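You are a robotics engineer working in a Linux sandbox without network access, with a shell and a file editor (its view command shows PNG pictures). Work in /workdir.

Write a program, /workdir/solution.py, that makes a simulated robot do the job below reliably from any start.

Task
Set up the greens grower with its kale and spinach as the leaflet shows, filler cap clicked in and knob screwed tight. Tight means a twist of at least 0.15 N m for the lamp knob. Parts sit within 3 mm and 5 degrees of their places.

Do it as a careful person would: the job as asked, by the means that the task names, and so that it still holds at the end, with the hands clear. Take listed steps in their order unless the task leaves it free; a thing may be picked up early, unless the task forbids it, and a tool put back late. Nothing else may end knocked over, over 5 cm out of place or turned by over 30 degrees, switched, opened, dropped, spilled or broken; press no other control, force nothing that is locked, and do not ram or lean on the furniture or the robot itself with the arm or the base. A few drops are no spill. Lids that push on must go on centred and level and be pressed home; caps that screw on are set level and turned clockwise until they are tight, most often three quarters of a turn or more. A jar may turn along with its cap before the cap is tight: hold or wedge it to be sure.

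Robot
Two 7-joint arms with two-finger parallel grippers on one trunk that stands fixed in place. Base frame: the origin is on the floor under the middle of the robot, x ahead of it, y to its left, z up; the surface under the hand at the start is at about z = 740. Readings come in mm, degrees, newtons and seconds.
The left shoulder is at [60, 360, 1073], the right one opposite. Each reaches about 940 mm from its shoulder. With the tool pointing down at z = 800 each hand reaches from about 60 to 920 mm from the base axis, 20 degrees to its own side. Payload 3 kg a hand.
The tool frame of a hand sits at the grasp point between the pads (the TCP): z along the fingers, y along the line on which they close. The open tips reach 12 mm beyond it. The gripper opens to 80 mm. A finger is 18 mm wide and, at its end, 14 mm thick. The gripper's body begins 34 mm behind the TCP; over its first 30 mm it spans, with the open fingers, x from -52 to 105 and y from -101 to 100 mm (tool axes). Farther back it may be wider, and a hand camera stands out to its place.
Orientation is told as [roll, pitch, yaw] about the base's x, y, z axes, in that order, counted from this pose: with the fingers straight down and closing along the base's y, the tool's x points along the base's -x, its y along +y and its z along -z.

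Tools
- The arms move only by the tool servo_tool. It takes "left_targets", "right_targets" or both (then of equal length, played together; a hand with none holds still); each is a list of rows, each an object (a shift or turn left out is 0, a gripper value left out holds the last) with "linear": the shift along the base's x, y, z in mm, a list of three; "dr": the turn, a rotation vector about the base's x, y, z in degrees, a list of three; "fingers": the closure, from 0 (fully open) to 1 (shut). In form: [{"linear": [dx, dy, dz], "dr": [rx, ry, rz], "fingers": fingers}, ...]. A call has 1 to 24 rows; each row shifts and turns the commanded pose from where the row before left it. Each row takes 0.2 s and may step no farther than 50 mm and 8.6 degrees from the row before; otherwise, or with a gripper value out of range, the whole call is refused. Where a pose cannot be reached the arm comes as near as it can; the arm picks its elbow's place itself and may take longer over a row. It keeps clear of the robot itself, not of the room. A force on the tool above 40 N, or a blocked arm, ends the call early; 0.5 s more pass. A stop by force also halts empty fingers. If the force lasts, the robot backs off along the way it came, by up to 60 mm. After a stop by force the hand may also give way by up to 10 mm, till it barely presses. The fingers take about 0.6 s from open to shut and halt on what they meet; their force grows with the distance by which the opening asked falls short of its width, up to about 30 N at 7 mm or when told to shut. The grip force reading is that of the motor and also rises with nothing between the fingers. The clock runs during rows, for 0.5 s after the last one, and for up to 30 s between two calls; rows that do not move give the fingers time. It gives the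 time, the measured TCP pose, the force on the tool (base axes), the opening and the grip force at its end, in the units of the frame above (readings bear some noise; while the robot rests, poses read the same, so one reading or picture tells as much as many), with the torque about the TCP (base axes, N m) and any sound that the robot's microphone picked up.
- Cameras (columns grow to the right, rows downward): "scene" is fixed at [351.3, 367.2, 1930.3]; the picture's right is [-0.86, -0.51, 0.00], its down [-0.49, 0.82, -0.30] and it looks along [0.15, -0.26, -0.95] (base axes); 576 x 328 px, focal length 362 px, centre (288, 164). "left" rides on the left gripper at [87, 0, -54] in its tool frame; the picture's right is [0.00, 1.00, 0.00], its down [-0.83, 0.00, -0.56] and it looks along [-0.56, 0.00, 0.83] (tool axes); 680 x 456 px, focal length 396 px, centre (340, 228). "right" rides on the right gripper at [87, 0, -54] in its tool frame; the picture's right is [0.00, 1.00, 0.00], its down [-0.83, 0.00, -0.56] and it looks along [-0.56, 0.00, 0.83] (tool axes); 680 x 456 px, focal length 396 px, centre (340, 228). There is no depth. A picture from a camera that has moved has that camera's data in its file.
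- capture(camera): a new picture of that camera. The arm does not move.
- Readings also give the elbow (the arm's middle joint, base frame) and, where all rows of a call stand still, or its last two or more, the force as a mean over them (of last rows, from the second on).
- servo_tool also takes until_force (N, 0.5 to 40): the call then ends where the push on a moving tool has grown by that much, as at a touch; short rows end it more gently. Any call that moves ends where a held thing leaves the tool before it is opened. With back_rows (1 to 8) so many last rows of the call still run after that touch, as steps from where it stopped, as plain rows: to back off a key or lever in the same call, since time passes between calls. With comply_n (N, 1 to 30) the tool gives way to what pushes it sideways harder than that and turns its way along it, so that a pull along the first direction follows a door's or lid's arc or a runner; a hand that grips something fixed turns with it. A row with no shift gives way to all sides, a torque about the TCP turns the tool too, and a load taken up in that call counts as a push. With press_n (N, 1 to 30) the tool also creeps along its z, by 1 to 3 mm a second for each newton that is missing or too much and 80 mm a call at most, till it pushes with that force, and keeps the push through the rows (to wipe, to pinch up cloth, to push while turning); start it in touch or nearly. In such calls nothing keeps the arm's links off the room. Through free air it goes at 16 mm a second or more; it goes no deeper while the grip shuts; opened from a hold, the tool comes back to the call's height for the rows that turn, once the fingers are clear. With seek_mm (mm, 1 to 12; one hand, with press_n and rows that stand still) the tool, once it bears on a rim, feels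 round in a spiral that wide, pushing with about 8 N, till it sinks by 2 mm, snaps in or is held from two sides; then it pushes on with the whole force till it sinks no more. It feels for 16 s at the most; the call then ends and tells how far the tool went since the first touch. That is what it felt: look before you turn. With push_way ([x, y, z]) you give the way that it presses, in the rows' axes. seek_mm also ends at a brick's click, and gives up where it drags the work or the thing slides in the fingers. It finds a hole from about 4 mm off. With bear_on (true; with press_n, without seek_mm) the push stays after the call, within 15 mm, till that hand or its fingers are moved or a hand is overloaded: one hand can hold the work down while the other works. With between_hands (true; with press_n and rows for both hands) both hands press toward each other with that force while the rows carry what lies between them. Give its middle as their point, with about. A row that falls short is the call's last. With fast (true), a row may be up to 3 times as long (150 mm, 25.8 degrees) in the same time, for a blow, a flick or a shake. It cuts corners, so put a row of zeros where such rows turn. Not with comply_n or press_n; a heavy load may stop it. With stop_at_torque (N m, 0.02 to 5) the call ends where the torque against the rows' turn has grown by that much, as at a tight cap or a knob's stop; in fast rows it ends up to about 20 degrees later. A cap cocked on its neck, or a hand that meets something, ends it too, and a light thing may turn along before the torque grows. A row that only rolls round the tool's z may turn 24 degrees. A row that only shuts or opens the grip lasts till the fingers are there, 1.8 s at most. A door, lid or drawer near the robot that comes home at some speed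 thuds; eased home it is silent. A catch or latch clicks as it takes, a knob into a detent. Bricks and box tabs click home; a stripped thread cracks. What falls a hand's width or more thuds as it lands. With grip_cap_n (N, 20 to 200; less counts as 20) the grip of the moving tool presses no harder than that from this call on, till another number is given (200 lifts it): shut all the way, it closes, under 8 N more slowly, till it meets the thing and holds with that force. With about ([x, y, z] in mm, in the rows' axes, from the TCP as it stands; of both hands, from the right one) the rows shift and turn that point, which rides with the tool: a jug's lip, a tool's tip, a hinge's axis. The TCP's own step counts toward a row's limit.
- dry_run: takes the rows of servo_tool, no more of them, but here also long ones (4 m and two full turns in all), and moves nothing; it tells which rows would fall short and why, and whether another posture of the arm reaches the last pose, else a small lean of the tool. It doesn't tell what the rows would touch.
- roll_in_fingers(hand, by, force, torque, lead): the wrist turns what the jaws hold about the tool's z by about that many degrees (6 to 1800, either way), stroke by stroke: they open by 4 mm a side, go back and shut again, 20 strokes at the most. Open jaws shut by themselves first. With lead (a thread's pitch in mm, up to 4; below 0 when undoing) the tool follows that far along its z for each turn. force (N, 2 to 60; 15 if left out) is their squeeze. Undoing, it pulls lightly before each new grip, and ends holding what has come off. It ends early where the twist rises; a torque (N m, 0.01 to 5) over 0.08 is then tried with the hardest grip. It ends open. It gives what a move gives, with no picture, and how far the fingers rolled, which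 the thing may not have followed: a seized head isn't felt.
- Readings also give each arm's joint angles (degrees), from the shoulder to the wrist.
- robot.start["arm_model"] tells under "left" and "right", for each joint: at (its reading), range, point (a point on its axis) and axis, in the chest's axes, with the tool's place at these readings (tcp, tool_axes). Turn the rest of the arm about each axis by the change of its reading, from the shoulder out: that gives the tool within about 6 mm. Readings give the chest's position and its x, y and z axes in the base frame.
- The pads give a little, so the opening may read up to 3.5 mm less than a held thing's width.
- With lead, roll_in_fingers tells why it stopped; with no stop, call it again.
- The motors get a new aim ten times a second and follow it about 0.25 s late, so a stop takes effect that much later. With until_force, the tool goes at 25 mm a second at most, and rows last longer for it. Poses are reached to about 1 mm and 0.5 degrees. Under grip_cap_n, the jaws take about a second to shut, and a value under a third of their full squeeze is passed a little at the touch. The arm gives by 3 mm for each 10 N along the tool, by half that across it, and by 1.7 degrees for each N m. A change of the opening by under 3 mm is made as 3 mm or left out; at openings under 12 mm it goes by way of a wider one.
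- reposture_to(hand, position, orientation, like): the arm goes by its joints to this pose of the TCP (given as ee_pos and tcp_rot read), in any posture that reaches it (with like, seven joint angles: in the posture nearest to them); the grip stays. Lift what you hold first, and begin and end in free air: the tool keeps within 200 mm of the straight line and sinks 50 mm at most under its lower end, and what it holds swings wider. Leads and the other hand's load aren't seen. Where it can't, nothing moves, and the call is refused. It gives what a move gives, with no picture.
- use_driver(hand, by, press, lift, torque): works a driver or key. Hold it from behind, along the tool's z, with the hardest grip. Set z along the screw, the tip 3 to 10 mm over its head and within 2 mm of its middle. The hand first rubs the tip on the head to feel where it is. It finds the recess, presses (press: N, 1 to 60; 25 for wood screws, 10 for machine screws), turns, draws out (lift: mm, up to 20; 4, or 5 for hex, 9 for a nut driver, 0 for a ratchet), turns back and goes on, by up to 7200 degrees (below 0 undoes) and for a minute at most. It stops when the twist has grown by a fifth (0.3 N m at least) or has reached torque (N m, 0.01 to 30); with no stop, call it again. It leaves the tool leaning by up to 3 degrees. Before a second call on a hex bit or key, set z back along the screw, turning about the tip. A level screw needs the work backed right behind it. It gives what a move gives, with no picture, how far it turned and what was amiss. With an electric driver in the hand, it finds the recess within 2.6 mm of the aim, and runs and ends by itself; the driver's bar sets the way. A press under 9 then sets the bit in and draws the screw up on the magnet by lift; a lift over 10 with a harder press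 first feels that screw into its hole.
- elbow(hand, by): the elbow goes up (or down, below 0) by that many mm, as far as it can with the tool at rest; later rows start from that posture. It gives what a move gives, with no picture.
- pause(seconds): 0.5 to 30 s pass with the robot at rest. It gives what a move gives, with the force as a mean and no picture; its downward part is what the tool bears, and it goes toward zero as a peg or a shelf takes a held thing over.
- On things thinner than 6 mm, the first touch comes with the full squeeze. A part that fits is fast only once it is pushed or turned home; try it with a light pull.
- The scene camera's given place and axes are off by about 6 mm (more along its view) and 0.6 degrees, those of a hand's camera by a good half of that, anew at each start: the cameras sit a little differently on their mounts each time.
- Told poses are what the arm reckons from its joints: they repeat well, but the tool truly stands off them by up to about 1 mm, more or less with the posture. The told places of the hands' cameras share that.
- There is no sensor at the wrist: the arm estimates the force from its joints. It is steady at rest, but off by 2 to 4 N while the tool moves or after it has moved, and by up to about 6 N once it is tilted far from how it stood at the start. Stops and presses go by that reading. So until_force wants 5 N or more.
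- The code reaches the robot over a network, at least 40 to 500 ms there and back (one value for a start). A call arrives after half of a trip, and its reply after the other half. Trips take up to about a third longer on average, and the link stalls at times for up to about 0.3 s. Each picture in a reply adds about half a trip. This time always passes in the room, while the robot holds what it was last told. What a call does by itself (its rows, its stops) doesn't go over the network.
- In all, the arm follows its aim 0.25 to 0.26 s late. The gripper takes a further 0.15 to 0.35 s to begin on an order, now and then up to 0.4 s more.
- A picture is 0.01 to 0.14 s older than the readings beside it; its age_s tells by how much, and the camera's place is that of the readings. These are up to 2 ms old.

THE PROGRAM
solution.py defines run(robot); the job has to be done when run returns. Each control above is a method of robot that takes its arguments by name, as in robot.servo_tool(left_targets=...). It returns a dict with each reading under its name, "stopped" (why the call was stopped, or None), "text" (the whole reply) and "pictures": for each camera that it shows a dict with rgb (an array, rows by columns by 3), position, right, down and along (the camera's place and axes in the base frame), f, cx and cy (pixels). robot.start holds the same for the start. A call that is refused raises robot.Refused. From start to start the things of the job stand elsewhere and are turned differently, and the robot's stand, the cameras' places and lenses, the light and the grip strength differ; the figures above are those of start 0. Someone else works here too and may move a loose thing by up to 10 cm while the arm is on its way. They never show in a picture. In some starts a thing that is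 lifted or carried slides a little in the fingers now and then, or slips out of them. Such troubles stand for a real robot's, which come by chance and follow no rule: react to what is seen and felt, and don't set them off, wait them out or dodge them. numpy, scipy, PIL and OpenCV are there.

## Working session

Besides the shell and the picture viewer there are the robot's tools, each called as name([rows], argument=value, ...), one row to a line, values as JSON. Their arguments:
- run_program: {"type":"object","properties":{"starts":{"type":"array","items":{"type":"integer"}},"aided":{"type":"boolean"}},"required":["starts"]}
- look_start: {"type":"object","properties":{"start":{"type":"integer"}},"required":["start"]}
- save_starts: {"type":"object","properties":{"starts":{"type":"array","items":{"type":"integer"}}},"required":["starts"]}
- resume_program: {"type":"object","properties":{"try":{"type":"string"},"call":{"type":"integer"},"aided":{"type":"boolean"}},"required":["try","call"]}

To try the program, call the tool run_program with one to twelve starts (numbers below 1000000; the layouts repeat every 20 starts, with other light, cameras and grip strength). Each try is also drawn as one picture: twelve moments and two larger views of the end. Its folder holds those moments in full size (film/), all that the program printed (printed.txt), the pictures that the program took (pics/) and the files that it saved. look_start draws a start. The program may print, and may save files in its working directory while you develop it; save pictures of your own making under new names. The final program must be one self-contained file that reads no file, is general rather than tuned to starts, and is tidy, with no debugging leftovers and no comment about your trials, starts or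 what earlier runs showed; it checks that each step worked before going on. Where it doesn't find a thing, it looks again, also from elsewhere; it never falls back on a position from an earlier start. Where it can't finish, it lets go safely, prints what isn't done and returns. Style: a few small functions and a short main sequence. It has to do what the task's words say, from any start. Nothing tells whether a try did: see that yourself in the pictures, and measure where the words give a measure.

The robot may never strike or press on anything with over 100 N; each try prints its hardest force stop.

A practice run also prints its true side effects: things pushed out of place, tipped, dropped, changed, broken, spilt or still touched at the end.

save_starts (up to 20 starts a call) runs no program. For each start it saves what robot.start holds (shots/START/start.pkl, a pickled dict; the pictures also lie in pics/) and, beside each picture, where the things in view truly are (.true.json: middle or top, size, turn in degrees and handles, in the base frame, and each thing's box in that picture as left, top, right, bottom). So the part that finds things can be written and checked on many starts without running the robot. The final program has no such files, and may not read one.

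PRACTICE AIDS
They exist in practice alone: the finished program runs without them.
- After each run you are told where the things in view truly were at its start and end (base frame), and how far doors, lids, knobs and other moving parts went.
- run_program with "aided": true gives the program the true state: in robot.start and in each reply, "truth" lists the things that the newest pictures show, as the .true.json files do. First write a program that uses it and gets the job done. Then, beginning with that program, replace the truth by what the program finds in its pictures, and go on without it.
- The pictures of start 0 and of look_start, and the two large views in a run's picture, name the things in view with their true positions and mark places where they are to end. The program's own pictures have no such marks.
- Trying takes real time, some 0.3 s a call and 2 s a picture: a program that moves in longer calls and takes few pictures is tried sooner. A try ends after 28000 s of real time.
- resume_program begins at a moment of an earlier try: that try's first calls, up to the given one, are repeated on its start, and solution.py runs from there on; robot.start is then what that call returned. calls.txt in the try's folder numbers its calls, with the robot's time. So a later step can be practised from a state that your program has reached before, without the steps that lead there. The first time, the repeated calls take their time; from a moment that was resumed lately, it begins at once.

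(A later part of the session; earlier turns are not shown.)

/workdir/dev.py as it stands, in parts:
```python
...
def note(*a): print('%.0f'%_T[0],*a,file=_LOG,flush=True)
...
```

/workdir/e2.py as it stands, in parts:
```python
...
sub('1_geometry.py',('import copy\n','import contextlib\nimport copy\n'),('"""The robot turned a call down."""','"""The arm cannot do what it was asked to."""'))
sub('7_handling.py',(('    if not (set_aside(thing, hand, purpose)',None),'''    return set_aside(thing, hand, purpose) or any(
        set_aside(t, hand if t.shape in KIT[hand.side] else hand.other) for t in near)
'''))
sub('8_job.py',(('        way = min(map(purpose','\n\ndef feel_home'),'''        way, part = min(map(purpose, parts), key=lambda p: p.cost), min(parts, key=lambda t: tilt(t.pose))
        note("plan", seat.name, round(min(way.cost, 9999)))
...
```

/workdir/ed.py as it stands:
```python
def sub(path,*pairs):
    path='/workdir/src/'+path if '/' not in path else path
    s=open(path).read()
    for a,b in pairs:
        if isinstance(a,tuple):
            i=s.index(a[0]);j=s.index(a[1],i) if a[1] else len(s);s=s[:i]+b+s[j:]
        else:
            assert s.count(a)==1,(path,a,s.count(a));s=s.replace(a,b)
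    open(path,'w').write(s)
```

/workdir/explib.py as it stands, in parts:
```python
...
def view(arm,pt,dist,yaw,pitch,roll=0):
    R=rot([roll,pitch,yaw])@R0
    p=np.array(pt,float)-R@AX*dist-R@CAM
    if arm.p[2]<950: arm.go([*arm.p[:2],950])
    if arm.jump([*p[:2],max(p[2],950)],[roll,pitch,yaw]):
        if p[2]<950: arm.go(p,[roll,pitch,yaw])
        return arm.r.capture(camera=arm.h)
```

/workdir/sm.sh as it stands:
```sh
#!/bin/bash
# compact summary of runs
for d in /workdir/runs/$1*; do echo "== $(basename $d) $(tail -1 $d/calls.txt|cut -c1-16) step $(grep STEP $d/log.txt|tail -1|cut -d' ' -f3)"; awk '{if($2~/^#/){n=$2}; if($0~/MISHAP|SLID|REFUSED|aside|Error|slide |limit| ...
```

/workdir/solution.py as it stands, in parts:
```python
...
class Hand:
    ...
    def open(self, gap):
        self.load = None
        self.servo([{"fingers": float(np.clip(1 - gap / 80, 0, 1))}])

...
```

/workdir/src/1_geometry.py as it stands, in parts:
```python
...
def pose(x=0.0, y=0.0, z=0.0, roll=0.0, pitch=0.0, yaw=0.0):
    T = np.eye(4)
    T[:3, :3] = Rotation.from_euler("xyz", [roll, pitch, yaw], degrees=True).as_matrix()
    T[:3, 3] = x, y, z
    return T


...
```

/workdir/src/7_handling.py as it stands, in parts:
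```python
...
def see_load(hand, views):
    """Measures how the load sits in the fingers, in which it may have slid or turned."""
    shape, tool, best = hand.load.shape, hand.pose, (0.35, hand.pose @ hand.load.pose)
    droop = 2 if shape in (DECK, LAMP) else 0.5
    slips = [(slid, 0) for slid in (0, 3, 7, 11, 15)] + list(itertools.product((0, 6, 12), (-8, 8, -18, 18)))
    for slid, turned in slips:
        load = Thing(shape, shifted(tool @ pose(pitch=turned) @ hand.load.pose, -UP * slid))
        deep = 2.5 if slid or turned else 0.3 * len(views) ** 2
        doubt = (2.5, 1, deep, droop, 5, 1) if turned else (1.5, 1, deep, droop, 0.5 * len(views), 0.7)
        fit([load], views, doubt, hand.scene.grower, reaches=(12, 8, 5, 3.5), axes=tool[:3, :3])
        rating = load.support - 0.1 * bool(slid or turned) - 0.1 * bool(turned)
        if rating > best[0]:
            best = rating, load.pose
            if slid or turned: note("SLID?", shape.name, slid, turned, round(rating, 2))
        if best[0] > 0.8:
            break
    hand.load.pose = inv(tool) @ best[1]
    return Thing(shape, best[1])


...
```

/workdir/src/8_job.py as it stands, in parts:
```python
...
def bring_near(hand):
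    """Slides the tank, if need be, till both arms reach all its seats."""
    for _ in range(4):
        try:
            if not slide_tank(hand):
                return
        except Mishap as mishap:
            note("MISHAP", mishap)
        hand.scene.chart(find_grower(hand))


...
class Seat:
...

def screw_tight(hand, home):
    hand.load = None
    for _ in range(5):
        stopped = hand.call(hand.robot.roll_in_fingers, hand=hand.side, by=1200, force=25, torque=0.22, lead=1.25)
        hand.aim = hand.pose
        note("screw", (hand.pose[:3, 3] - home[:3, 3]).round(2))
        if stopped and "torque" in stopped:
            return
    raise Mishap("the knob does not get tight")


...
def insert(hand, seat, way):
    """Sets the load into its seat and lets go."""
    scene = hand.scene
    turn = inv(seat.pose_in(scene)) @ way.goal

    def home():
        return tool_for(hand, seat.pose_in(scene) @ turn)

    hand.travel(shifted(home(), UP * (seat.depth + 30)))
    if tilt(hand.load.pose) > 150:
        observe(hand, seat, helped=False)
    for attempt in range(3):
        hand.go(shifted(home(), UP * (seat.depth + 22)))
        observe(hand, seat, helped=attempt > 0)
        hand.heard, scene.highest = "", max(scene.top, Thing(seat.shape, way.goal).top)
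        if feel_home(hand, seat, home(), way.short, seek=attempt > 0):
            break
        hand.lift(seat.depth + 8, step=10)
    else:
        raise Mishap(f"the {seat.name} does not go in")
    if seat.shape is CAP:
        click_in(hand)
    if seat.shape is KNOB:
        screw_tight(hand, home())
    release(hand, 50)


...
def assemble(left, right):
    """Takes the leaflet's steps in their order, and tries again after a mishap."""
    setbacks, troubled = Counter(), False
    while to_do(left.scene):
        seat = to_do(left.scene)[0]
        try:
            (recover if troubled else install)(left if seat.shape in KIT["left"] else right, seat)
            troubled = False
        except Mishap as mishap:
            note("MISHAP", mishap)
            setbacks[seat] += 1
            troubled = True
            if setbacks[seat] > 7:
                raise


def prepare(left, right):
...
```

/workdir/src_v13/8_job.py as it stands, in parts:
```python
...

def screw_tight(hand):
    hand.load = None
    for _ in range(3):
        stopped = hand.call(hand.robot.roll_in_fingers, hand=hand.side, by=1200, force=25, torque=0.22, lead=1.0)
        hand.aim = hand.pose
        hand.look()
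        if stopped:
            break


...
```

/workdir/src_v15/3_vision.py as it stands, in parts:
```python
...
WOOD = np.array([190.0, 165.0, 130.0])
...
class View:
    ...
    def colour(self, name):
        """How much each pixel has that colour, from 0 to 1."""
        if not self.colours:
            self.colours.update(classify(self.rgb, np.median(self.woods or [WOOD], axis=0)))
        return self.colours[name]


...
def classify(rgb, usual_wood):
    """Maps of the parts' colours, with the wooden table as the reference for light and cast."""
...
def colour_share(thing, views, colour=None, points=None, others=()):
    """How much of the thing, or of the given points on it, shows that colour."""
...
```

run_program(starts=[78,79,80,81,82,83,84,85,87])

```text
start 78: the simulator could not run this start; take another

start 79: the simulator could not run this start; take another

start 80: the program ran to its end; ended at 950 s after 442 calls; force stops 0; side effects: none; picture: runs/027_start80/film.png
truly, at the start (base frame, mm): grower tank middle [565.0, 81.0, 775.0], turned 164.0 degrees; water pump middle [762.0, -115.0, 771.0], turned -111.0 degrees; planting deck middle [722.0, 421.0, 765.0], turned -85.0 degrees; net basket middle [543.0, -132.0, 774.0], turned -90.0 degrees; kale plug middle [662.0, -82.0, 765.0], turned 172.0 degrees; clear dome middle [678.0, -142.0, 767.0], turned -126.0 degrees; net basket middle [564.0, -215.0, 774.0], turned 15.0 degrees; kale plug middle [617.0, -132.0, 773.0], turned -90.0 degrees; clear dome middle [696.0, -213.0, 767.0], turned -76.0 degrees; net basket middle [543.0, -276.0, 774.0], turned -90.0 degrees; spinach plug middle [713.0, -364.0, 773.0], turned 5.0 degrees; clear dome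 middle [674.0, -311.0, 767.0], turned 99.0 degrees; net basket middle [350.0, -187.0, 766.0], turned -85.0 degrees; spinach plug middle [620.0, -171.0, 773.0], turned -93.0 degrees; clear dome middle [818.0, -327.0, 764.0], turned -176.0 degrees; water gauge middle [763.0, -348.0, 784.0], turned -90.0 degrees
truly, at the end (base frame, mm): grower tank middle [565.0, 81.0, 775.0], turned 164.0 degrees; planting deck middle [571.0, 99.0, 820.0], turned 164.0 degrees; net basket middle [537.0, 91.0, 801.0], turned -86.0 degrees; kale plug middle [652.0, 56.0, 804.0], turned 169.0 degrees; clear dome middle [595.0, 74.0, 837.0], turned 147.0 degrees; net basket middle [595.0, 73.0, 801.0], turned 21.0 degrees; kale plug middle [595.0, 73.0, 804.0], turned -114.0 degrees; clear dome middle [537.0, 90.0, 837.0], turned -61.0 degrees; net basket middle [652.0, 56.0, 801.0], turned -55.0 degrees; spinach plug middle [479.0, 108.0, 804.0], turned 53.0 degrees; clear dome middle [651.0, 57.0, 837.0], turned 122.0 degrees; net basket middle [479.0, 107.0, 801.0], turned -91.0 degrees; spinach plug middle [536.0, 91.0, 804.0], turned -70.0 degrees; clear dome middle [479.0, 108.0, 837.0], turned -152.0 degrees; water gauge middle [657.0, 108.0, 795.0], turned -27.0 degrees; lamp post middle [548.0, 26.0, 863.0], turned 74.0 degrees

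start 81: the program ran to its end; ended at 994 s after 468 calls; force stops 0; side effects: none; picture: runs/027_start81/film.png
truly, at the start (base frame, mm): grower tank middle [570.0, 8.0, 775.0], turned 177.0 degrees; water pump middle [726.0, -159.0, 771.0], turned -93.0 degrees; planting deck middle [679.0, 342.0, 765.0], turned -94.0 degrees; net basket middle [493.0, -182.0, 774.0], turned -90.0 degrees; kale plug middle [544.0, -315.0, 773.0], turned 11.0 degrees; clear dome middle [641.0, -182.0, 767.0], turned -90.0 degrees; net basket middle [493.0, -254.0, 774.0], turned -90.0 degrees; kale plug middle [578.0, -133.0, 765.0], turned -118.0 degrees; clear dome middle [641.0, -254.0, 767.0], turned -90.0 degrees; net basket middle [493.0, -326.0, 774.0], turned -90.0 degrees; spinach plug middle [494.0, -462.0, 751.0], turned 157.0 degrees; clear dome middle [641.0, -326.0, 767.0], turned -90.0 degrees; net basket middle [412.0, -253.0, 766.0], turned 133.0 degrees; spinach plug middle [567.0, -254.0, 773.0], turned -90.0 degrees; clear dome middle [599.0, -397.0, 767.0], turned 57.0 degrees; water gauge middle [713.0, -398.0, 784.0], turned -90.0 degrees
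truly, at the end (base frame, mm): grower tank middle [568.0, 5.0, 775.0], turned 175.0 degrees; planting deck middle [570.0, 23.0, 820.0], turned 175.0 degrees; kale plug middle [597.0, 1.0, 804.0], turned 43.0 degrees; clear dome middle [597.0, 2.0, 837.0], turned -98.0 degrees; net basket middle [597.0, 2.0, 801.0], turned -69.0 degrees; kale plug middle [657.0, -5.0, 804.0], turned -102.0 degrees; clear dome middle [538.0, 8.0, 837.0], turned -96.0 degrees; net basket middle [539.0, 7.0, 801.0], turned -66.0 degrees; clear dome middle [478.0, 13.0, 837.0], turned -56.0 degrees; spinach plug middle [539.0, 7.0, 804.0], turned -65.0 degrees; clear dome middle [656.0, -4.0, 837.0], turned 90.0 degrees; lamp post middle [563.0, -53.0, 863.0], turned -5.0 degrees; lamp hood middle [567.0, -14.0, 941.0], turned 174.0 degrees; lamp knob middle [563.0, -51.0, 964.0], turned -175.0 degrees; slate blue board middle [595.0, 348.0, 749.0], turned -94.0 degrees

start 82: the simulator could not run this start; take another

start 83: the program ran to its end; ended at 1341 s after 562 calls; force stops 0; side effects: none; picture: runs/027_start83/film.png
truly, at the start (base frame, mm): grower tank middle [803.0, 97.0, 775.0], turned -179.0 degrees; water pump middle [813.0, -82.0, 771.0], turned -90.0 degrees; planting deck middle [784.0, 420.0, 765.0], turned -90.0 degrees; net basket middle [593.0, -82.0, 774.0], turned -90.0 degrees; kale plug middle [667.0, -226.0, 773.0], turned -90.0 degrees; clear dome middle [734.0, -38.0, 766.0], turned -59.0 degrees; net basket middle [593.0, -154.0, 774.0], turned -90.0 degrees; kale plug middle [659.0, -76.0, 773.0], turned -30.0 degrees; clear dome middle [748.0, -130.0, 767.0], turned 127.0 degrees; net basket middle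 [609.0, -219.0, 774.0], turned 98.0 degrees; spinach plug middle [660.0, -278.0, 773.0], turned 48.0 degrees; clear dome middle [741.0, -226.0, 767.0], turned -90.0 degrees; net basket middle [560.0, -326.0, 774.0], turned 19.0 degrees; spinach plug middle [667.0, -154.0, 773.0], turned -90.0 degrees; clear dome middle [628.0, -347.0, 764.0], turned -108.0 degrees; water gauge middle [813.0, -298.0, 784.0], turned -90.0 degrees
truly, at the end (base frame, mm): grower tank middle [601.0, 48.0, 775.0], turned -161.0 degrees; planting deck middle [596.0, 64.0, 820.0], turned -161.0 degrees; net basket middle [517.0, 17.0, 801.0], turned -82.0 degrees; kale plug middle [630.0, 58.0, 804.0], turned -89.0 degrees; clear dome middle [518.0, 17.0, 837.0], turned -130.0 degrees; net basket middle [687.0, 77.0, 801.0], turned -71.0 degrees; kale plug middle [687.0, 77.0, 804.0], turned -12.0 degrees; clear dome middle [631.0, 58.0, 837.0], turned 106.0 degrees; net basket middle [574.0, 37.0, 801.0], turned 118.0 degrees; spinach plug middle [574.0, 37.0, 804.0], turned 80.0 degrees; clear dome middle [687.0, 77.0, 837.0], turned -62.0 degrees; net basket middle [630.0, 58.0, 801.0], turned 32.0 degrees; spinach plug middle [518.0, 16.0, 804.0], turned -72.0 degrees; clear dome middle [574.0, 37.0, 837.0], turned -6.0 degrees; water gauge middle [661.0, 122.0, 795.0], turned -4.0 degrees; lamp post middle [621.0, -7.0, 863.0], turned 109.0 degrees

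start 84: the program ran to its end; ended at 944 s after 461 calls; force stops 0; side effects: none; picture: runs/027_start84/film.png
truly, at the start (base frame, mm): grower tank middle [584.0, 53.0, 775.0], turned -8.0 degrees; water pump middle [763.0, -132.0, 771.0], turned -90.0 degrees; planting deck middle [733.0, 405.0, 765.0], turned -93.0 degrees; net basket middle [543.0, -132.0, 774.0], turned -90.0 degrees; kale plug middle [637.0, -135.0, 773.0], turned -55.0 degrees; clear dome middle [691.0, -132.0, 767.0], turned -90.0 degrees; net basket middle [543.0, -204.0, 774.0], turned -90.0 degrees; kale plug middle [624.0, -198.0, 773.0], turned -136.0 degrees; clear dome middle [691.0, -204.0, 767.0], turned -90.0 degrees; net basket middle [542.0, -296.0, 774.0], turned -115.0 degrees; spinach plug middle [626.0, -379.0, 773.0], turned -104.0 degrees; clear dome middle [691.0, -276.0, 767.0], turned -90.0 degrees; net basket middle [508.0, -375.0, 774.0], turned 156.0 degrees; spinach plug middle [639.0, -320.0, 773.0], turned -115.0 degrees; clear dome middle [686.0, -379.0, 767.0], turned -59.0 degrees; water gauge middle [763.0, -348.0, 784.0], turned -90.0 degrees
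truly, at the end (base frame, mm): grower tank middle [584.0, 53.0, 775.0], turned -8.0 degrees; planting deck middle [582.0, 36.0, 820.0], turned -8.0 degrees; net basket middle [615.0, 50.0, 801.0], turned -78.0 degrees; clear dome middle [674.0, 41.0, 837.0], turned -116.0 degrees; net basket middle [496.0, 66.0, 801.0], turned -58.0 degrees; kale plug middle [554.0, 57.0, 804.0], turned -121.0 degrees; clear dome middle [554.0, 58.0, 837.0], turned -99.0 degrees; net basket middle [555.0, 58.0, 801.0], turned -94.0 degrees; clear dome middle [614.0, 50.0, 837.0], turned -69.0 degrees; spinach plug middle [614.0, 49.0, 804.0], turned -93.0 degrees; clear dome middle [496.0, 66.0, 837.0], turned -29.0 degrees; water gauge middle [499.0, 15.0, 795.0], turned -32.0 degrees; lamp post middle [593.0, 111.0, 863.0], turned -98.0 degrees; lamp hood middle [588.0, 72.0, 941.0], turned -9.0 degrees; filler cap middle [657.0, -8.0, 818.0], turned -27.0 degrees; lamp knob middle [594.0, 109.0, 964.0], turned 12.0 degrees

start 85: the program ran to its end; ended at 1063 s after 474 calls; force stops 0; side effects: none; picture: runs/027_start85/film.png
truly, at the start (base frame, mm): grower tank middle [693.0, 100.0, 775.0], turned -17.0 degrees; water pump middle [813.0, -82.0, 771.0], turned -90.0 degrees; planting deck middle [774.0, 429.0, 765.0], turned -90.0 degrees; net basket middle [615.0, -84.0, 774.0], turned 166.0 degrees; kale plug middle [667.0, -226.0, 773.0], turned -90.0 degrees; clear dome middle [741.0, -82.0, 767.0], turned -90.0 degrees; net basket middle [593.0, -154.0, 774.0], turned -90.0 degrees; kale plug middle [669.0, -92.0, 773.0], turned 96.0 degrees; clear dome middle [741.0, -154.0, 767.0], turned -90.0 degrees; net basket middle [593.0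, -226.0, 774.0], turned -90.0 degrees; spinach plug middle [653.0, -345.0, 765.0], turned 146.0 degrees; clear dome middle [741.0, -226.0, 767.0], turned -90.0 degrees; net basket middle [482.0, -260.0, 766.0], turned 66.0 degrees; spinach plug middle [648.0, -166.0, 773.0], turned 158.0 degrees; clear dome middle [740.0, -324.0, 767.0], turned 174.0 degrees; water gauge middle [813.0, -298.0, 784.0], turned -90.0 degrees
truly, at the end (base frame, mm): grower tank middle [628.0, 61.0, 775.0], turned -7.0 degrees; planting deck middle [626.0, 44.0, 820.0], turned -7.0 degrees; net basket middle [658.0, 57.0, 801.0], turned 177.0 degrees; kale plug middle [539.0, 72.0, 804.0], turned -67.0 degrees; clear dome middle [717.0, 50.0, 837.0], turned 171.0 degrees; net basket middle [539.0, 72.0, 801.0], turned -76.0 degrees; kale plug middle [599.0, 65.0, 804.0], turned 80.0 degrees; clear dome middle [598.0, 66.0, 837.0], turned -158.0 degrees; net basket middle [598.0, 66.0, 801.0], turned -75.0 degrees; spinach plug middle [719.0, 50.0, 804.0], turned 180.0 degrees; clear dome middle [658.0, 57.0, 837.0], turned -68.0 degrees; net basket middle [718.0, 51.0, 801.0], turned 101.0 degrees; spinach plug middle [659.0, 56.0, 804.0], turned 169.0 degrees; clear dome middle [539.0, 72.0, 837.0], turned -154.0 degrees; lamp post middle [634.0, 119.0, 863.0], turned -97.0 degrees; lamp hood middle [629.0, 80.0, 941.0], turned -9.0 degrees

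start 87: the simulator could not run this start; take another
```

```bash
cd /workdir; ls runs | grep 027; free -m; df -h /workdir | tail -1; ./sm.sh 027 150 14; cat runs/027*/printed.txt
```

```text
027_start78
027_start79
027_start80
027_start81
027_start82
027_start83
027_start84
027_start85
027_start87
               total        used        free      shared  buff/cache   available
Mem:            3984         317        3728          13         125        3667
Swap:              0           0           0
/dev/vda        252G  4.1G   78G   6% /
== 027_start78  step 
#17 slide [25. 19. -0.] [0. 0. 0.] [40. 58. 58.]
== 027_start79  step 
== 027_start80 439 950.2 s repo step 18
#383 #383 REFUSED reposture_to it found no way there; nothing moved [380.0, 70.0, 1058.0] [0.0, -8.0, -15.0] [55.0, -3.0, 0.0, 124.0, -9.0, 56.0, 75.0
#387 #387 REFUSED reposture_to it found no way there; nothing moved [425.0, 148.0, 1058.0] [-0.0, -8.0, -45.0] [57.0, 15.0, -0.0, 101.0, -8.0, 66.0, 1
#388 #388 REFUSED reposture_to it found no way there; nothing moved [322.0, -36.0, 1005.0] [0.0, -23.0, 15.0] [50.0, -24.0, 3.0, 160.0, -28.0, 29.0, 6
== 027_start81 468 993.8 s repo step 18
#41 inspect ('lam', 550, 352, 760, 0, 0.92) [('lam', 550, 351, 760, 0, 0.96)]
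#54 MISHAP the pump slipped out
#199 SLID? plug 3 0 0.69
#371 aside left post 90 to (90, False) [ 415.50145194 -192.17330696] True
#393 inspect ('pos', 360, -106, 748, 90, 0.0) [('pos', 361, -104, 748, 90, 0.85)]
== 027_start82  step 
#17 slide [52. 23. 0.] [0. 0. 0.] [40. 58. 58.]
== 027_start83 560 1341.2 s rep step 18
#17 slide [206. 49. -0.] [ 0. -0. 20.] [128. 0. 58.]
#61 SLID? pump 3 0 0.67
#61 SLID? pump 11 0 0.67
#76 depth after seek pump [-0.32 0.05 -0.13]
#93 MISHAP the deck slipped out
#111 inspect ('dec', 780, 420, 765, 0, 0.73) [('dec', 779, 420, 765, 0, 0.66)]
#205 SLID? basket 3 0 0.7
#408 aside left post 90 to (90, False) [564.05378506 172.22402517] True
#417 MISHAP the post slipped out
#435 inspect ('pos', 554, 426, 760, 84, 0.84) [('pos', 554, 425, 760, 84, 0.85)]
#439 aside left post 84 to (90, False) [485.04398948 106.92699459] True
#461 inspect ('pos', 468, 208, 751, 90, 0.0) [('pos', 468, 208, 748, 90, 0.77)]
#476 #476 REFUSED reposture_to it found no way there; nothing moved [535.0, 145.0, 1058.0] [0.0, -8.0, -60.0] [49.0, 29.0, -0.0, 80.0, -8.0, 74.0, 111
#477 #477 REFUSED reposture_to it found no way there; nothing moved [419.0, 112.0, 1004.0] [0.0, -23.0, -30.0] [59.0, 12.0, -1.0, 115.0, -28.0, 56.0, 
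== 027_start84 461 943.9 s repo step 18
#46 MISHAP the pump slipped out
#64 inspect ('pum', 583, 9, 775, 12, 0.82) [('pum', 582, 9, 775, 13, 0.74)]
== 027_start85 474 1063.2 s rep step 18
#17 slide [-53. -58. 0.] [ 0. -0. 10.] [40. 58. 58.]
#362 SLID? filler cap 3 0 0.9
#413 MISHAP the lamp slipped out
#431 inspect ('lam', 698, 422, 760, 0, 0.98) [('lam', 698, 422, 760, 0, 0.97)]
== 027_start87  step 
#17 slide [67. 45. -0.] [0. 0. 0.] [40. 58. 58.]tail: cannot open '/workdir/runs/027_start78/calls.txt' for reading: No such file or directory
tail: cannot open '/workdir/runs/027_start79/calls.txt' for reading: No such file or directory
tail: cannot open '/workdir/runs/027_start82/calls.txt' for reading: No such file or directory
tail: cannot open '/workdir/runs/027_start87/calls.txt' for reading: No such file or directory
```

```bash
cd /workdir && for s in 78 79 82 87; do ls -la --time-style=full-iso runs/027_start$s | cut -c24-100 | head -8; wc -l runs/027_start$s/log.txt; tail -3 runs/027_start$s/log.txt | cut -c1-220; done; for s in 80 81 83 84 85; do stat -c '%y %n' runs/027_start$s/state00.z runs/027_start$s/log.txt; done; dmesg 2>/dev/null | tail -5
```

```text
nt  4096 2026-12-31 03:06:18.868282996 +0000 .
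nt  4096 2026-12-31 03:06:29.228283374 +0000 ..
nt  4096 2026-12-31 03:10:12.848291547 +0000 .link
nt  3812 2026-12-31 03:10:57.220293169 +0000 log.txt
nt  4096 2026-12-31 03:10:10.294424792 +0000 pics
nt     0 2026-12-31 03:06:18.398083104 +0000 printed.txt
nt 90221 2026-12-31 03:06:18.095331752 +0000 solution.py
45 runs/027_start78/log.txt
106    #36 capture right
109    #37 repos r {} [508.7, 133.1, 961.6] [0.1, -0.1, -30.0] F [-1.2, 0.7, 0.8] g 79.9 0.1  
109    #38 capture right

nt  4096 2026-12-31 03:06:18.232282972 +0000 .
nt  4096 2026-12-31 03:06:29.228283374 +0000 ..
nt  4096 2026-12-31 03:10:05.216291269 +0000 .link
nt  2723 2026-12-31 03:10:05.256291270 +0000 log.txt
nt  4096 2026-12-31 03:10:05.211165985 +0000 pics
nt     0 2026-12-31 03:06:17.763943452 +0000 printed.txt
nt 90221 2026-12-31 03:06:17.438298341 +0000 solution.py
38 runs/027_start79/log.txt
96    #32 capture right
100    #33 repos r {} [676.8, -308.7, 1031.1] [0.0, -0.2, 60.2] F [0.0, 1.0, -0.2] g 80.0 0.1  
100    #34 capture right

nt  4096 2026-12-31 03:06:05.776282517 +0000 .
nt  4096 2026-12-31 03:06:29.228283374 +0000 ..
nt  4096 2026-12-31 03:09:40.119193140 +0000 .link
nt  5044 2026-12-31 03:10:08.512291389 +0000 log.txt
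nt  4096 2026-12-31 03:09:40.118792130 +0000 pics
nt     0 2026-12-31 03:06:05.201832430 +0000 printed.txt
nt 90221 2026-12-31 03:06:04.805088844 +0000 solution.py
58 runs/027_start82/log.txt
120    #49 repos r {} [676.9, -309.3, 1031.3] [-0.1, -0.1, 59.8] F [-0.2, 0.3, 1.4] g 80.1 0.1  
120    #50 capture right
120 parts [('fil', 714, -106, 758, 0, 0.95), ('dom', 642, -33, 766, 0, 0.88), ('dom', 642, -177, 766, 0, 0.87), ('dom', 582, -252, 766, 0, 0.88), ('bas', 461, -265, 774, 0, 0.86), ('dom', 642, -105, 766, 0, 0.86), ('pum'

nt  4096 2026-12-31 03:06:18.808282994 +0000 .
nt  4096 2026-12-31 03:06:29.228283374 +0000 ..
nt  4096 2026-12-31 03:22:31.266795076 +0000 .link
nt  3952 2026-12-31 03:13:48.708299437 +0000 log.txt
nt  4096 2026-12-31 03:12:47.097118245 +0000 pics
nt     0 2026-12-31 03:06:18.119204220 +0000 printed.txt
nt 90221 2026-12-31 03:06:17.739234853 +0000 solution.py
49 runs/027_start87/log.txt
109    #40 capture right
112    #41 repos r {} [429.6, -210.2, 1102.4] [0.1, 15.0, 0.0] F [-0.5, 0.3, 1.4] g 79.9 0.1  
112    #42 capture right
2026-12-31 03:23:00.688319611 +0000 runs/027_start80/state00.z
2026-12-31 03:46:11.796370455 +0000 runs/027_start80/log.txt
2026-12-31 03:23:47.184321311 +0000 runs/027_start81/state00.z
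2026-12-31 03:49:22.812377437 +0000 runs/027_start81/log.txt
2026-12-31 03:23:03.500319714 +0000 runs/027_start83/state00.z
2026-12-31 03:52:56.940385263 +0000 runs/027_start83/log.txt
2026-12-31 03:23:16.416320186 +0000 runs/027_start84/state00.z
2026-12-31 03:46:40.200371493 +0000 runs/027_start84/log.txt
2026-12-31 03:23:12.220320033 +0000 runs/027_start85/state00.z
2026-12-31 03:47:45.712373888 +0000 runs/027_start85/log.txt
```

```bash
cd /workdir && cat reg3.py; sed -n '1,/^def spread/p' src/3_vision.py; sed -n '/^def fit/,$p' src/3_vision.py
```

```text
from dv import *
import dv,sys,types,re
dv.note=lambda *a:0
for run in sys.argv[1:]:
    t0=time.time();R=recs(run);old,L0,R0=state(run,0);s=int(run.split('start')[1])%20
    log=open(glob.glob(f'runs/{run}*')[0]+'/log.txt').read()
    nl,nr=[int(re.findall(r'#(\d+)',log[:log.index(k)])[-1]) for k in('left mount','right mount')]
    V=[view_of(r,L0.mount) for n,r in R.items() if n<=nl];W=[view_of(r,R0.mount) for n,r in R.items() if nl<n<=nr and r['side']=='right']
    sc=Scene();f=find({TANK:1,DECK:1},V,ZONE['left']);tank,deck=sorted(f,key=lambda t:t.shape is DECK);sc.grower,sc.loose=[tank],[deck]
    L=types.SimpleNamespace(side='left',scene=sc);Rt=types.SimpleNamespace(side='right',scene=sc)
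    add_parts(L,V);print(run,[brief(t,V) for t in sc.loose[1:]],round(time.time()-t0))
    near=[]
    sc.grower=old.grower;add_parts(Rt,W);bad=[]
    for t in truth(s):
        sh=NAMES.get(t['name'])
        if sh in(None,TANK,DECK): continue
        m=np.array(t['centre']);d=min([length((x.middle-m)[:2]) for x in sc.things if x.shape is sh]+[99])
        if d>10: bad.append((t['name'],m.round().tolist(),round(d)))
    ms=sorted((round(float(merit(t,V if t.shape in KIT['left'] else W,sc.things)),2),t.shape.name[:3]) for t in sc.loose)
    print('  ',round(time.time()-t0),'miss',[x.name for x in missing(L)+missing(Rt)],bad,ms[:4],flush=True)
    im=np.zeros((*MAP_CELLS,3),np.uint8);im[sc.wood]=(120,100,80);im[sc.bare()]=(190,160,120);im[sc.mat]=(80,110,160);im[sc.leaflet]=255;im[heights(sc.things)>0]=(255,0,0)
    save('map'+run[-2:],cv2.resize(im[::-1,::-1],None,fx=.5,fy=.5,interpolation=cv2.INTER_AREA))


# ---------------------------------------------------------------- pictures

WOOD = np.array([190.0, 165.0, 130.0])


def fingers(gap):
    """The two fingers in the tool frame."""
    tip = ((9, 0, 12), (9, 14, 12), (10, 0, -8), (10, 16, -8))
    shank = ((10, 2, -8), (10, 16, -8), (14, 14, -34), (14, 42, -34))
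    return [Solid([(a * x, side * (gap / 2 + y), z) for a in (-1, 1) for x, y, z in part])
            for side in (-1, 1) for part in (tip, shank)]


def camera_pose(picture):
    axes = np.array([picture["right"], picture["down"], picture["along"]], float).T
    return motion([*picture["position"], *Rotation.from_matrix(axes).as_rotvec(degrees=True)])


def wood_in(rgb):
    """A list with the table's colour in the picture; it is empty if little of the table shows."""
    r, g, b = some = rgb[::4, ::4].reshape(-1, 3).T
    wood = (r > g) & (g > 1.12 * b) & (r > 100)
    return [np.median(some[:, wood], axis=1)] if wood.mean() > 0.05 else []


class View:
    """A picture of a hand's camera.

    All views of a camera share its correction, mount, and the colours of the table that it saw, woods.
    """

    def __init__(self, picture, mount, woods, tool, gap):
        self.rgb, self.told = picture["rgb"].astype(np.float32), camera_pose(picture)
        self.f, self.centre = picture["f"], np.array([picture["cx"], picture["cy"]]) - 0.5
        self.mount, self.woods, self.colours = mount, woods, {}
        woods += wood_in(self.rgb)
        self.screens = [(tool, finger) for finger in fingers(gap)]
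        self.clear = self.beside(self.screens, 22)

    @property
    def camera(self):
        return self.told @ motion(self.mount)

    def project(self, points):
        local = apply(inv(self.camera), points)
        return local[..., :2] / np.maximum(local[..., 2:], 1) * self.f + self.centre

    def frames(self, pixels, margin=4):
        return ((pixels > margin) & (pixels < np.array(self.rgb.shape[1::-1]) - 1 - margin)).all(-1)

    def shows(self, point):
        pixel = self.project(point)
        return self.frames(pixel, 20) and self.clear[int(pixel[1]), int(pixel[0])] > 0

    def sample(self, image, pixels, kind=cv2.INTER_LINEAR):
        pixels = pixels.astype(np.float32)
        return cv2.remap(image, pixels[..., 0], pixels[..., 1], kind, borderMode=cv2.BORDER_REPLICATE)

    def beside(self, bodies, margin):
        """1 where the picture shows none of the posed bodies."""
        covered = np.zeros(self.rgb.shape[:2], np.uint8)
        for T, body in bodies:
            outline = self.project(apply(T, body.corners)).astype(np.int32)
            cv2.fillConvexPoly(covered, cv2.convexHull(outline), 1)
        return 1 - cv2.dilate(covered, np.ones((2 * margin + 1,) * 2, np.uint8)).astype(np.float32)

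    def warp(self, low, z, cell):
        """The homography from a map of the level z, which begins at low, to the picture."""
        lens = np.array([[self.f, 0, self.centre[0]], [0, self.f, self.centre[1]], [0, 0, 1]])
        return lens @ inv(self.camera)[:3] @ np.array([[0, cell, low[0]], [cell, 0, low[1]], [0, 0, z], [0, 0, 1]])

    def only(self, mask):
        """The view with all else blotted out."""
        view = copy.copy(self)
        view.clear = self.clear * mask
        return view

    def colour(self, name):
        """How much each pixel has that colour, from 0 to 1."""
        if not self.colours:
            self.colours.update(classify(self.rgb, np.median(self.woods or [WOOD], axis=0)))
        return self.colours[name]


def ramp(value, zero, one):
    return np.clip((value - zero) / (one - zero), 0, 1)


def classify(rgb, usual_wood):
    """Maps of the parts' colours, with the wooden table as the reference for light and cast."""
    gain = WOOD / usual_wood * usual_wood[1] / (wood_in(rgb) or [usual_wood])[0][1]
    r, g, b = cv2.split(np.log(cv2.GaussianBlur(rgb, (0, 0), 0.7) * gain.astype(np.float32) + 8))
    warm, cool, light = r - g, b - g, np.maximum(np.maximum(r, g), b) - np.log(198.0).item()
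    disc = cv2.getStructuringElement(cv2.MORPH_ELLIPSE, (9, 9))
    peat = ramp(warm + cool, -0.04, 0.03) * ramp(warm, 0.02, 0.09) * ramp(cool, 0.16, 0.08) * ramp(light, -0.25, -0.42)
    blue = np.maximum(ramp(b - r + np.clip(light + 0.3, 0, 0.25), 0.6, 0.8),
                      ramp(warm + cool, 0.03, 0.08) * ramp(cool, 0.05, 0.1) * ramp(warm, 0.12, 0.05))
    return {
        "white": ramp(b - r, -0.26, -0.16) * ramp(b - r, 0.3, 0.18) * ramp(abs(warm + cool), 0.3, 0.2)
        * ramp(light, -0.9, -0.7),
        "wood": ramp(b - r, -0.2, -0.28) * ramp(cool, -0.5, -0.4) * ramp(abs(warm - 0.15), 0.15, 0.1)
        * ramp(light, -0.5, -0.35),
        "mat": ramp(b - r, 0.15, 0.25) * (1 - blue),
        "green": ramp(warm, -0.05, -0.15) * ramp(cool, -0.05, -0.15),
        "leaf": ramp(warm, -0.05, -0.15) * ramp(cool, -0.28, -0.42),
        "purple": ramp(warm, 0.15, 0.3) * ramp(cool, 0.05, 0.2),
        "blue": blue,
        "yellow": ramp(cool, -0.55, -0.8) * ramp(warm, -0.1, 0.0),
        "red": ramp(warm, 0.6, 0.85) * ramp(b - r, -0.45, -0.65),
        "soil": ramp(warm, 0.08, 0.18) * ramp(light, -2.1, -1.8),
        "peat": peat,
        "dark": ramp(light, -0.52, -0.75) * ramp(b - r, 0.27, 0.14) * (1 - peat),
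        "ring": ramp(cv2.morphologyEx(b, cv2.MORPH_TOPHAT, disc), 0.04, 0.14) * ramp(light, -0.7, -0.4)
        * ramp(b - r, -0.3, -0.2),
    }


# ---------------------------------------------------------------- measuring a part by its edges

def spread(loop, view):
def fit(things, views, doubt, others=(), reaches=(6, 4, 2.5, 2), axes=np.eye(3), calibrate=False):
    """Moves the things till their edges lie on those in the pictures.

    doubt is how far each may be off along and about the given axes. With calibrate, the
    camera's mount is corrected as well.
    """
    count = len(things)
    doubt = np.r_[np.tile(np.array(doubt, float), count), ([5] * 3 + [0.5] * 3) * calibrate]
    drift = np.r_[np.zeros(6 * count), views[0].mount if calibrate else []]
    frame = np.kron(np.eye(2), axes)
    for reach in reaches:
        offsets, slopes, owner = [], [], []
        for (i, thing), view in itertools.product(enumerate(things), views):
            off, by_thing, by_camera = edge_equations(thing, view, others, reach)
            rows = np.zeros((len(off), 6 * count + 6))
            rows[:, 6 * i:6 * i + 6], rows[:, -6:] = by_thing @ frame, by_camera
            offsets.append(off), slopes.append(rows[:, :len(doubt)]), owner.append(np.full(len(off), i))
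        weights = np.concatenate([np.full(len(off), 12 / (len(off) + 20)) for off in offsets])
        offsets, slopes, owner = np.concatenate(offsets), np.vstack(slopes), np.concatenate(owner)
        step = robust_step(offsets, slopes, weights, drift, doubt, reach / 3)
        drift += step
        for i, thing in enumerate(things):
            middle, mine = thing.middle, owner == i
            by_shift = slopes[mine, 6 * i:6 * i + 3] @ axes.T @ thing.pose[:3, :3]
            allowed = np.maximum(1.2, thing.shape.rough * length(by_shift))
            thing.pose = shifted(motion(frame @ step[6 * i:6 * i + 6]) @ shifted(thing.pose, -middle), middle)
            thing.edges = mine.sum()
            thing.support = support(abs(offsets - slopes @ step)[mine] < allowed, by_shift)
        if calibrate:
            views[0].mount += step[-6:]


# ---------------------------------------------------------------- finding parts on the table

CELL = 3.0
LEVELS = TABLE + np.arange(3, 90, 6)
FALLEN_LEANS = (0, 25, 50, 78, 90, 115, 145, 180)


def from_above(view, colour, low, cells, z, cell=CELL):
    """Where a patch of the level z shows that colour, and where it is in view at all."""
    return np.array([cv2.warpPerspective(image, view.warp(low, z, cell), (int(cells[1]), int(cells[0])),
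                                         flags=cv2.INTER_LINEAR | cv2.WARP_INVERSE_MAP)
                     for image in (view.colour(colour).astype(np.float32) * view.clear, view.clear)])


def colour_level(views, colour, low, cells, z, cell=CELL):
    """The share of the views that show the colour, over a patch of the level z."""
    votes, seen = sum(from_above(view, colour, low, cells, z, cell) for view in views)
    return votes / (seen + 0.6)


def resting(shape, lean, under, floor):
    """The shape with its middle over the origin, leaning towards its own heading under."""
    T = pose(pitch=lean) @ pose(yaw=-under)
    T = shifted(T, -apply(T, shape.middle))
    return shifted(T, UP * (floor - apply(T, shape.corners)[:, 2].min()))


def resting_poses(shape, fallen):
    """The ways in which the shape may lie; a fallen one lies any way up."""
    leans = FALLEN_LEANS if fallen and shape.size < 150 else shape.leans
    for lean, floor in itertools.product(leans, [(TABLE + MAT) / 2] + [MAT + shape.props] * bool(shape.props)):
        span = 360 if lean % 180 else 360 / (shape.turns or 360)
        for under in (0, 90) if shape is PUMP and lean % 180 else (0,):
            for yaw in np.arange(0, span, 4 if shape.size > 150 else 15):
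                yield pose(yaw=yaw) @ resting(shape, lean, under, floor)


def stencil(shape, T, radius):
    """Cells in the posed shape and cells just beside it, as (level, x, y)."""
    heights = apply(T, np.vstack([s.corners for s in shape.bulk]))[:, 2]
    levels = np.flatnonzero((LEVELS >= heights.min()) & (LEVELS <= heights.max()))
    cells = np.random.default_rng(0).integers([levels[0], -radius, -radius],
                                              [levels[-1] + 1, radius + 1, radius + 1], (8000, 3))
    points = apply(inv(T), np.c_[cells[:, 1:] * CELL, LEVELS[cells[:, 0]]])
    distance = np.min([s.distance(points) for s in shape.bulk], axis=0)
    return [chosen[:120] + [0, radius, radius]
            for chosen in (cells[distance <= 0], cells[(distance > 4) & (distance < 9)])]


@functools.cache
def stencils(shape, radius, fallen):
    return [(T, stencil(shape, T, radius)) for T in resting_poses(shape, fallen)]


def guesses(shape, views, zone, tries, fallen):
    """Rough poses at which the shape's colour fills it and stops at its sides.

    tries is the number of spots to be tried, and of poses at each.
    """
    radius = int(shape.size / 2 / CELL) + 3
    low, rise = np.array(zone[0], float), zone[2]
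    nx, ny = size = ((zone[1] - low) / CELL).astype(int)
    volume = [colour_level(views, shape.colour, low - radius * CELL, size + 2 * radius, z + rise)
              for z in LEVELS]
    peaks = []
    for T, both in stencils(shape, radius, fallen):
        inside, beside = (sum(volume[k][i:i + nx, j:j + ny] for k, i, j in cells) / max(len(cells), 1)
                          for cells in both)
        score = inside - 0.7 * beside
        for i, j in np.argwhere((score > 0.2) & (score == cv2.dilate(score, np.ones((9, 9))))):
            peaks.append((score[i, j], shifted(T, [*low + CELL * np.array([i, j]), rise])))
    spots = []
    for _, T in sorted(peaks, key=lambda peak: -peak[0])[:3000]:
        new = Thing(shape, T)
        spot = next((spot for spot in spots if length(new.middle - spot[0].middle) < shape.size / 3), None)
        if spot is None and len(spots) < tries[0]:
            spots.append([new])
        elif spot and len(spot) < tries[1] and all(difference(new, old) > 35 for old in spot):
            spot.append(new)
    return sum(spots, [])


def difference(a, b):
    """The angle between two things of one shape."""
    return length(turn_between(a.pose, b.pose)) if a.shape.turns else tilt(inv(a.pose) @ b.pose)


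def colour_share(thing, views, colour=None, points=None, others=()):
    """How much of the thing, or of the given points on it, shows that colour."""
    if points is None:
        points = thing.shape.probes if thing.shape is not DOME else circle(20.4, 3)
    points, shown, seen = apply(thing.pose, points), 0.0, 0.0
    for view in views:
        pixels = view.project(points)[None]
        clear = view.sample(view.clear, pixels) * view.frames(pixels) * in_sight(points, thing, view, others)
        shown += (view.sample(view.colour(colour or thing.shape.colour), pixels) * clear).sum()
        seen += clear.sum()
    return shown / max(seen, len(points) * min(len(views), 6) / 4)


def overlap(a, b):
    """How deep a reaches into b."""
    if length(a.middle - b.middle) > (a.shape.size + b.shape.size) / 2:
        return -np.inf
    return -b.shape.distance(apply(inv(b.pose) @ a.pose, a.shape.skin)).min()


def centre(thing, views, others):
    """Finds where along its length a long thing fits best; returns the gain in merit."""
    shape, before = thing.shape, merit(thing, views, others)
    along = np.eye(3)[np.ptp(shape.corners, axis=0).argmax()] * shape.size
    ends = [np.eye(4)] + [pose(z=205, roll=180)] * (shape is POST)
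    tries = [Thing(shape, thing.pose @ end @ pose(*along * by)) for end in ends for by in np.linspace(-0.24, 0.24, 9)]
    for one in tries:
        fit([one], views, (6, 6, 2, 0.3, 0.3, 3), others, reaches=(8, 6, 4, 3, 2))
    best = max([thing] + tries, key=lambda one: merit(one, views, others))
    thing.pose, thing.support = best.pose, best.support
    return merit(thing, views, others) - before


def settle(thing, views, others, askew):
    """Measures a loose thing again, upright on the table or a mat if that is how it seems to stand."""
    if tilt(thing.pose) < askew and thing.bottom < MAT + 10:
        upright = Thing(thing.shape, levelled(thing.pose @ pose(*thing.shape.middle)) @ pose(*-thing.shape.middle))
        tries = [Thing(thing.shape, shifted(upright.pose, UP * (floor - upright.bottom))) for floor in (TABLE, MAT)]
        for one in tries:
            fit([one], views, (3, 3, 0.5, 0.05, 0.05, 3), [t for t in others if t is not thing], reaches=(6, 4, 3, 2))
        best = max(tries, key=lambda one: one.support - abs(one.bottom - thing.bottom) / 200)
        thing.pose, thing.support = best.pose, best.support
    else:
        fit([thing], views, (3, 3, 2, 3, 3, 3), others, reaches=(3, 2))
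    thing.greenness = greenness(thing, views)


def merit(thing, views, others=()):
    return thing.support * colour_share(thing, views, others=others)


def greenness(plug, views):
    if plug.shape is not PLUG:
        return 0
    leaves = grid_in((-10, -10, 54), (10, 10, 64), 3)
    return colour_share(plug, views, "leaf", leaves) - colour_share(plug, views, "purple", leaves)


def clash(a, b):
    """Whether two things would reach into each other; the deck has holes, so it doesn't count."""
    return DECK not in (a.shape, b.shape) and max(overlap(a, b), overlap(b, a)) > 4


def right_way_round(thing, views):
    """Of the poses in which the thing's main body looks the same, the one that its small features bear out."""
    def evidence(T):
        if thing.shape is PUMP:
            return colour_share(Thing(PUMP, T), views, "dark", NOZZLE.corners * [0.6, 0.6, 0.5] + UP * 22)
        mark = Thing(UNDERSIDES[thing.shape], T @ pose(roll=180))
        facing = [v for v in views if tilt_of(apply(inv(mark.pose), v.camera[:3, 3])) < 65 and v.shows(mark.middle)]
        if facing:
            fit([mark], facing, (0.7, 0.7, 0.7, 0.1, 0.1, 0.1), reaches=(4, 3, 2))
        return mark.support if facing else 0.3

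    z = thing.shape.solids[0].middle[2]
    rolls = {PUMP: (90, 180, 270), CAP: (180,), KNOB: (180,)}.get(thing.shape)
    if not rolls:
        return thing.pose
    return max([thing.pose] + [thing.pose @ pose(z=z, roll=roll) @ pose(z=-z) for roll in rolls], key=evidence)


def candidates(shape, views, zone, known, tries, fallen):
    """Fitted guesses at where a thing of that shape lies in the zone, each with its rating."""
    large = shape.size > 150
    alike_in_colour = [t for t in known if t.shape.colour == shape.colour and t.top > TABLE + zone[2] + 10]
    views = [view.only(view.beside(bodies_of(alike_in_colour), 2)) for view in views]
    for guess in guesses(shape, views, zone, tries, fallen) if views else ():
        for wobble in (0.3 if large else 1, 15 if fallen else 8)[:1 + (fallen or not large)]:
            thing = Thing(shape, guess.pose)
            fit([thing], views, (8, 8, 4, wobble, wobble, max(10, wobble)), known,
                reaches=(16, 12, 8, 6, 4, 3, 2) if large else (8, 6, 4, 3, 2))
            leafless = max(0, 0.2 - abs(greenness(thing, views))) * (shape is PLUG)
            yield merit(thing, views, known) - 0.04 * (wobble > 1) - leafless, thing


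def best_of(rated, wanted, views, known, least):
    """The best candidates that don't get in each other's way, as many of each shape as are wanted."""
    found = []
    for rating, thing in sorted(rated, key=lambda pair: -pair[0]):
        room = sum(t.shape is thing.shape for t in found) < wanted[thing.shape]
        if rating > least - 0.15 and room and not any(clash(thing, t) for t in [*found, *known]):
            if thing.shape.size > 150 or thing.lying:
                rating += centre(thing, views, [*found, *known])
            if rating > least:
                found.append(thing)
    for thing in found:
        settle(thing, views, [*found, *known], 2.5 if thing.shape.size > 150 else 8)
    return found


def find(wanted, views, zone, known=(), least=0.3):
    """The things that lie in the zone as they are laid out; wanted gives the number of each shape.

    A zone is two corners on the table and how high above it the things may lie.
    """
    rated = [pair for shape, count in wanted.items()
             for pair in candidates(shape, views, zone, known, (3 * count + 3, 2 * len(shape.leans)), False)]
    return best_of(rated, wanted, views, known, least)


def find_fallen(scene, wanted, views, zones, tries, least):
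    """The things that lie any way up in the zones, and neither float nor sink into the table."""
    rated, top = [], cv2.dilate(scene.obstacles(), disc(4))
    ground, views = cv2.erode(scene.floor(), disc(10)), scene.past_leaflet(views)
    for shape, zone in itertools.product(wanted, zones):
        for rating, thing in candidates(shape, views, zone, scene.things, tries, True):
            skin = apply(thing.pose, shape.skin)
            sunk, afloat = (ground[cells(skin)] - skin[:, 2]).max(), (skin[:, 2] - top[cells(skin)]).min()
            rated.append((rating - 0.03 * max(0, sunk - 1.5) - 0.01 * max(0, afloat - 4), thing))
    found = best_of(rated, wanted, views, scene.things, least)
    for thing in found:
        thing.pose = right_way_round(thing, views)
    return found


def zone_around(point, reach, rise=0):
    return point[:2] - reach, point[:2] + reach, rise
```

```bash
cd /workdir && python3 - <<'E'
from ed import sub
sub('3_vision.py',('''            self.colours.update(classify(self.rgb, np.median(self.woods or [WOOD], axis=0)))
        return self.colours[name]''','''            for key, shares in classify(self.rgb, np.median(self.woods or [WOOD], axis=0)).items():
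                self.colours[key] = np.round(255 * shares).astype(np.uint8)
        return self.colours[name] / np.float32(255)'''),
('view.colour(colour).astype(np.float32) * view.clear','view.colour(colour) * view.clear'))
sub('7_handling.py',('''            if slid or turned: note("SLID?", shape.name, slid, turned, round(rating, 2))\n''','''            note("SLID?", shape.name, slid, turned, round(rating, 2)) if slid or turned else 0\n'''))
sub('8_job.py',('''            note("MISHAP", mishap)
        hand.scene.chart''','''            note("MISHAP", mishap)
            print(f"Looking at the tank again, as {mishap}.")
        hand.scene.chart'''),
('''            setbacks[seat] += 1
            troubled = True
            if setbacks[seat] > 7:
                raise
''','''            setbacks[seat] += 1
            troubled = True
            if setbacks[seat] > 7:
                raise
            print(f"Trying the {seat.name} again, as {mishap}.")
'''))
E
cat > build.sh <<'E'
#!/bin/bash
cd /workdir
if [ "$1" = final ]; then cat src/[1-9]*.py | grep -vE '^\s*note\(' > solution.py; else cat src/[1-9]*.py dev.py > solution.py; fi
python3 -c "import ast;ast.parse(open('solution.py').read())"
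E
./build.sh final; grep -nE "note|brief" solution.py; awk 'length>120{print FILENAME": "FNR": "length}' solution.py; python3 -m pyflakes solution.py 2>&1 | head; wc -l solution.py; /usr/bin/time -v python3 reg3.py 027_start83 2>&1 | grep -E "Maximum res|miss|027"; cp -r src src_new; git stash 2>/dev/null; true
```

```text
solution.py: 1741: 121
python3.13: No module named pyflakes
1827 solution.py
```

```bash
cd /workdir && rm -rf src_new; sed -n 1741p solution.py; cat > mem.py <<'E'
import resource,sys,runpy
sys.argv=['reg3.py','027_start83'];runpy.run_path('reg3.py');print(resource.getrusage(resource.RUSAGE_SELF).ru_maxrss/1024)
E
python3 mem.py; python3 - <<'E'
import ast,re
s=open('/workdir/solution.py').read();t=ast.parse(s)
names=set()
for n in ast.walk(t):
    if isinstance(n,(ast.FunctionDef,ast.ClassDef)): names.add(n.name)
    if isinstance(n,ast.Name) and isinstance(n.ctx,ast.Store): names.add(n.id)
    if isinstance(n,ast.alias): names.add(n.asname or n.name)
    if isinstance(n,ast.arg): names.add(n.arg)
    if isinstance(n,ast.Attribute) and isinstance(n.ctx,ast.Store): names.add(n.attr)
print([n for n in names if len(re.findall(r'\b'+n+r'\b',s))<2])
# unused locals / args
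for f in ast.walk(t):
    if isinstance(f,ast.FunctionDef):
        st={n.id for n in ast.walk(f) if isinstance(n,ast.Name) and isinstance(n.ctx,ast.Store)}|{a.arg for a in f.args.args}
        ld={n.id for n in ast.walk(f) if isinstance(n,ast.Name) and isinstance(n.ctx,ast.Load)}
        if st-ld-{'_','self'}: print(f.name,st-ld)
E
```

```text
        good = part.support > 0.5 and colour_share(part, views) > 0.2 and off < 3.5 + seat.sags and askew < 5 + seat.sags
027_start83 [('lam', 654, 421, 760, 0, 0.96), ('pos', 571, 423, 763, 90, 0.81)] 16
   34 miss [] [] [(0.51, 'plu'), (0.54, 'plu'), (0.55, 'plu'), (0.57, 'plu')]
313.83203125
['__post_init__', 'run']
screw_tight {'home', '_'}
```

```bash
cd /workdir && python3 - <<'E'
from ed import sub
sub('8_job.py',('def screw_tight(hand, home):','def screw_tight(hand):'),('screw_tight(hand, home())','screw_tight(hand)'),
('''        note("screw", (hand.pose[:3, 3] - home[:3, 3]).round(2))\n''',''),
('''        good = part.support > 0.5 and colour_share(part, views) > 0.2 and off < 3.5 + seat.sags and askew < 5 + seat.sags
''','''        good = part.support > 0.5 and colour_share(part, views) > 0.2 and max(off - 3.5, askew - 5) < seat.sags
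'''))
E
./build.sh final
```

```text
(no output)
```

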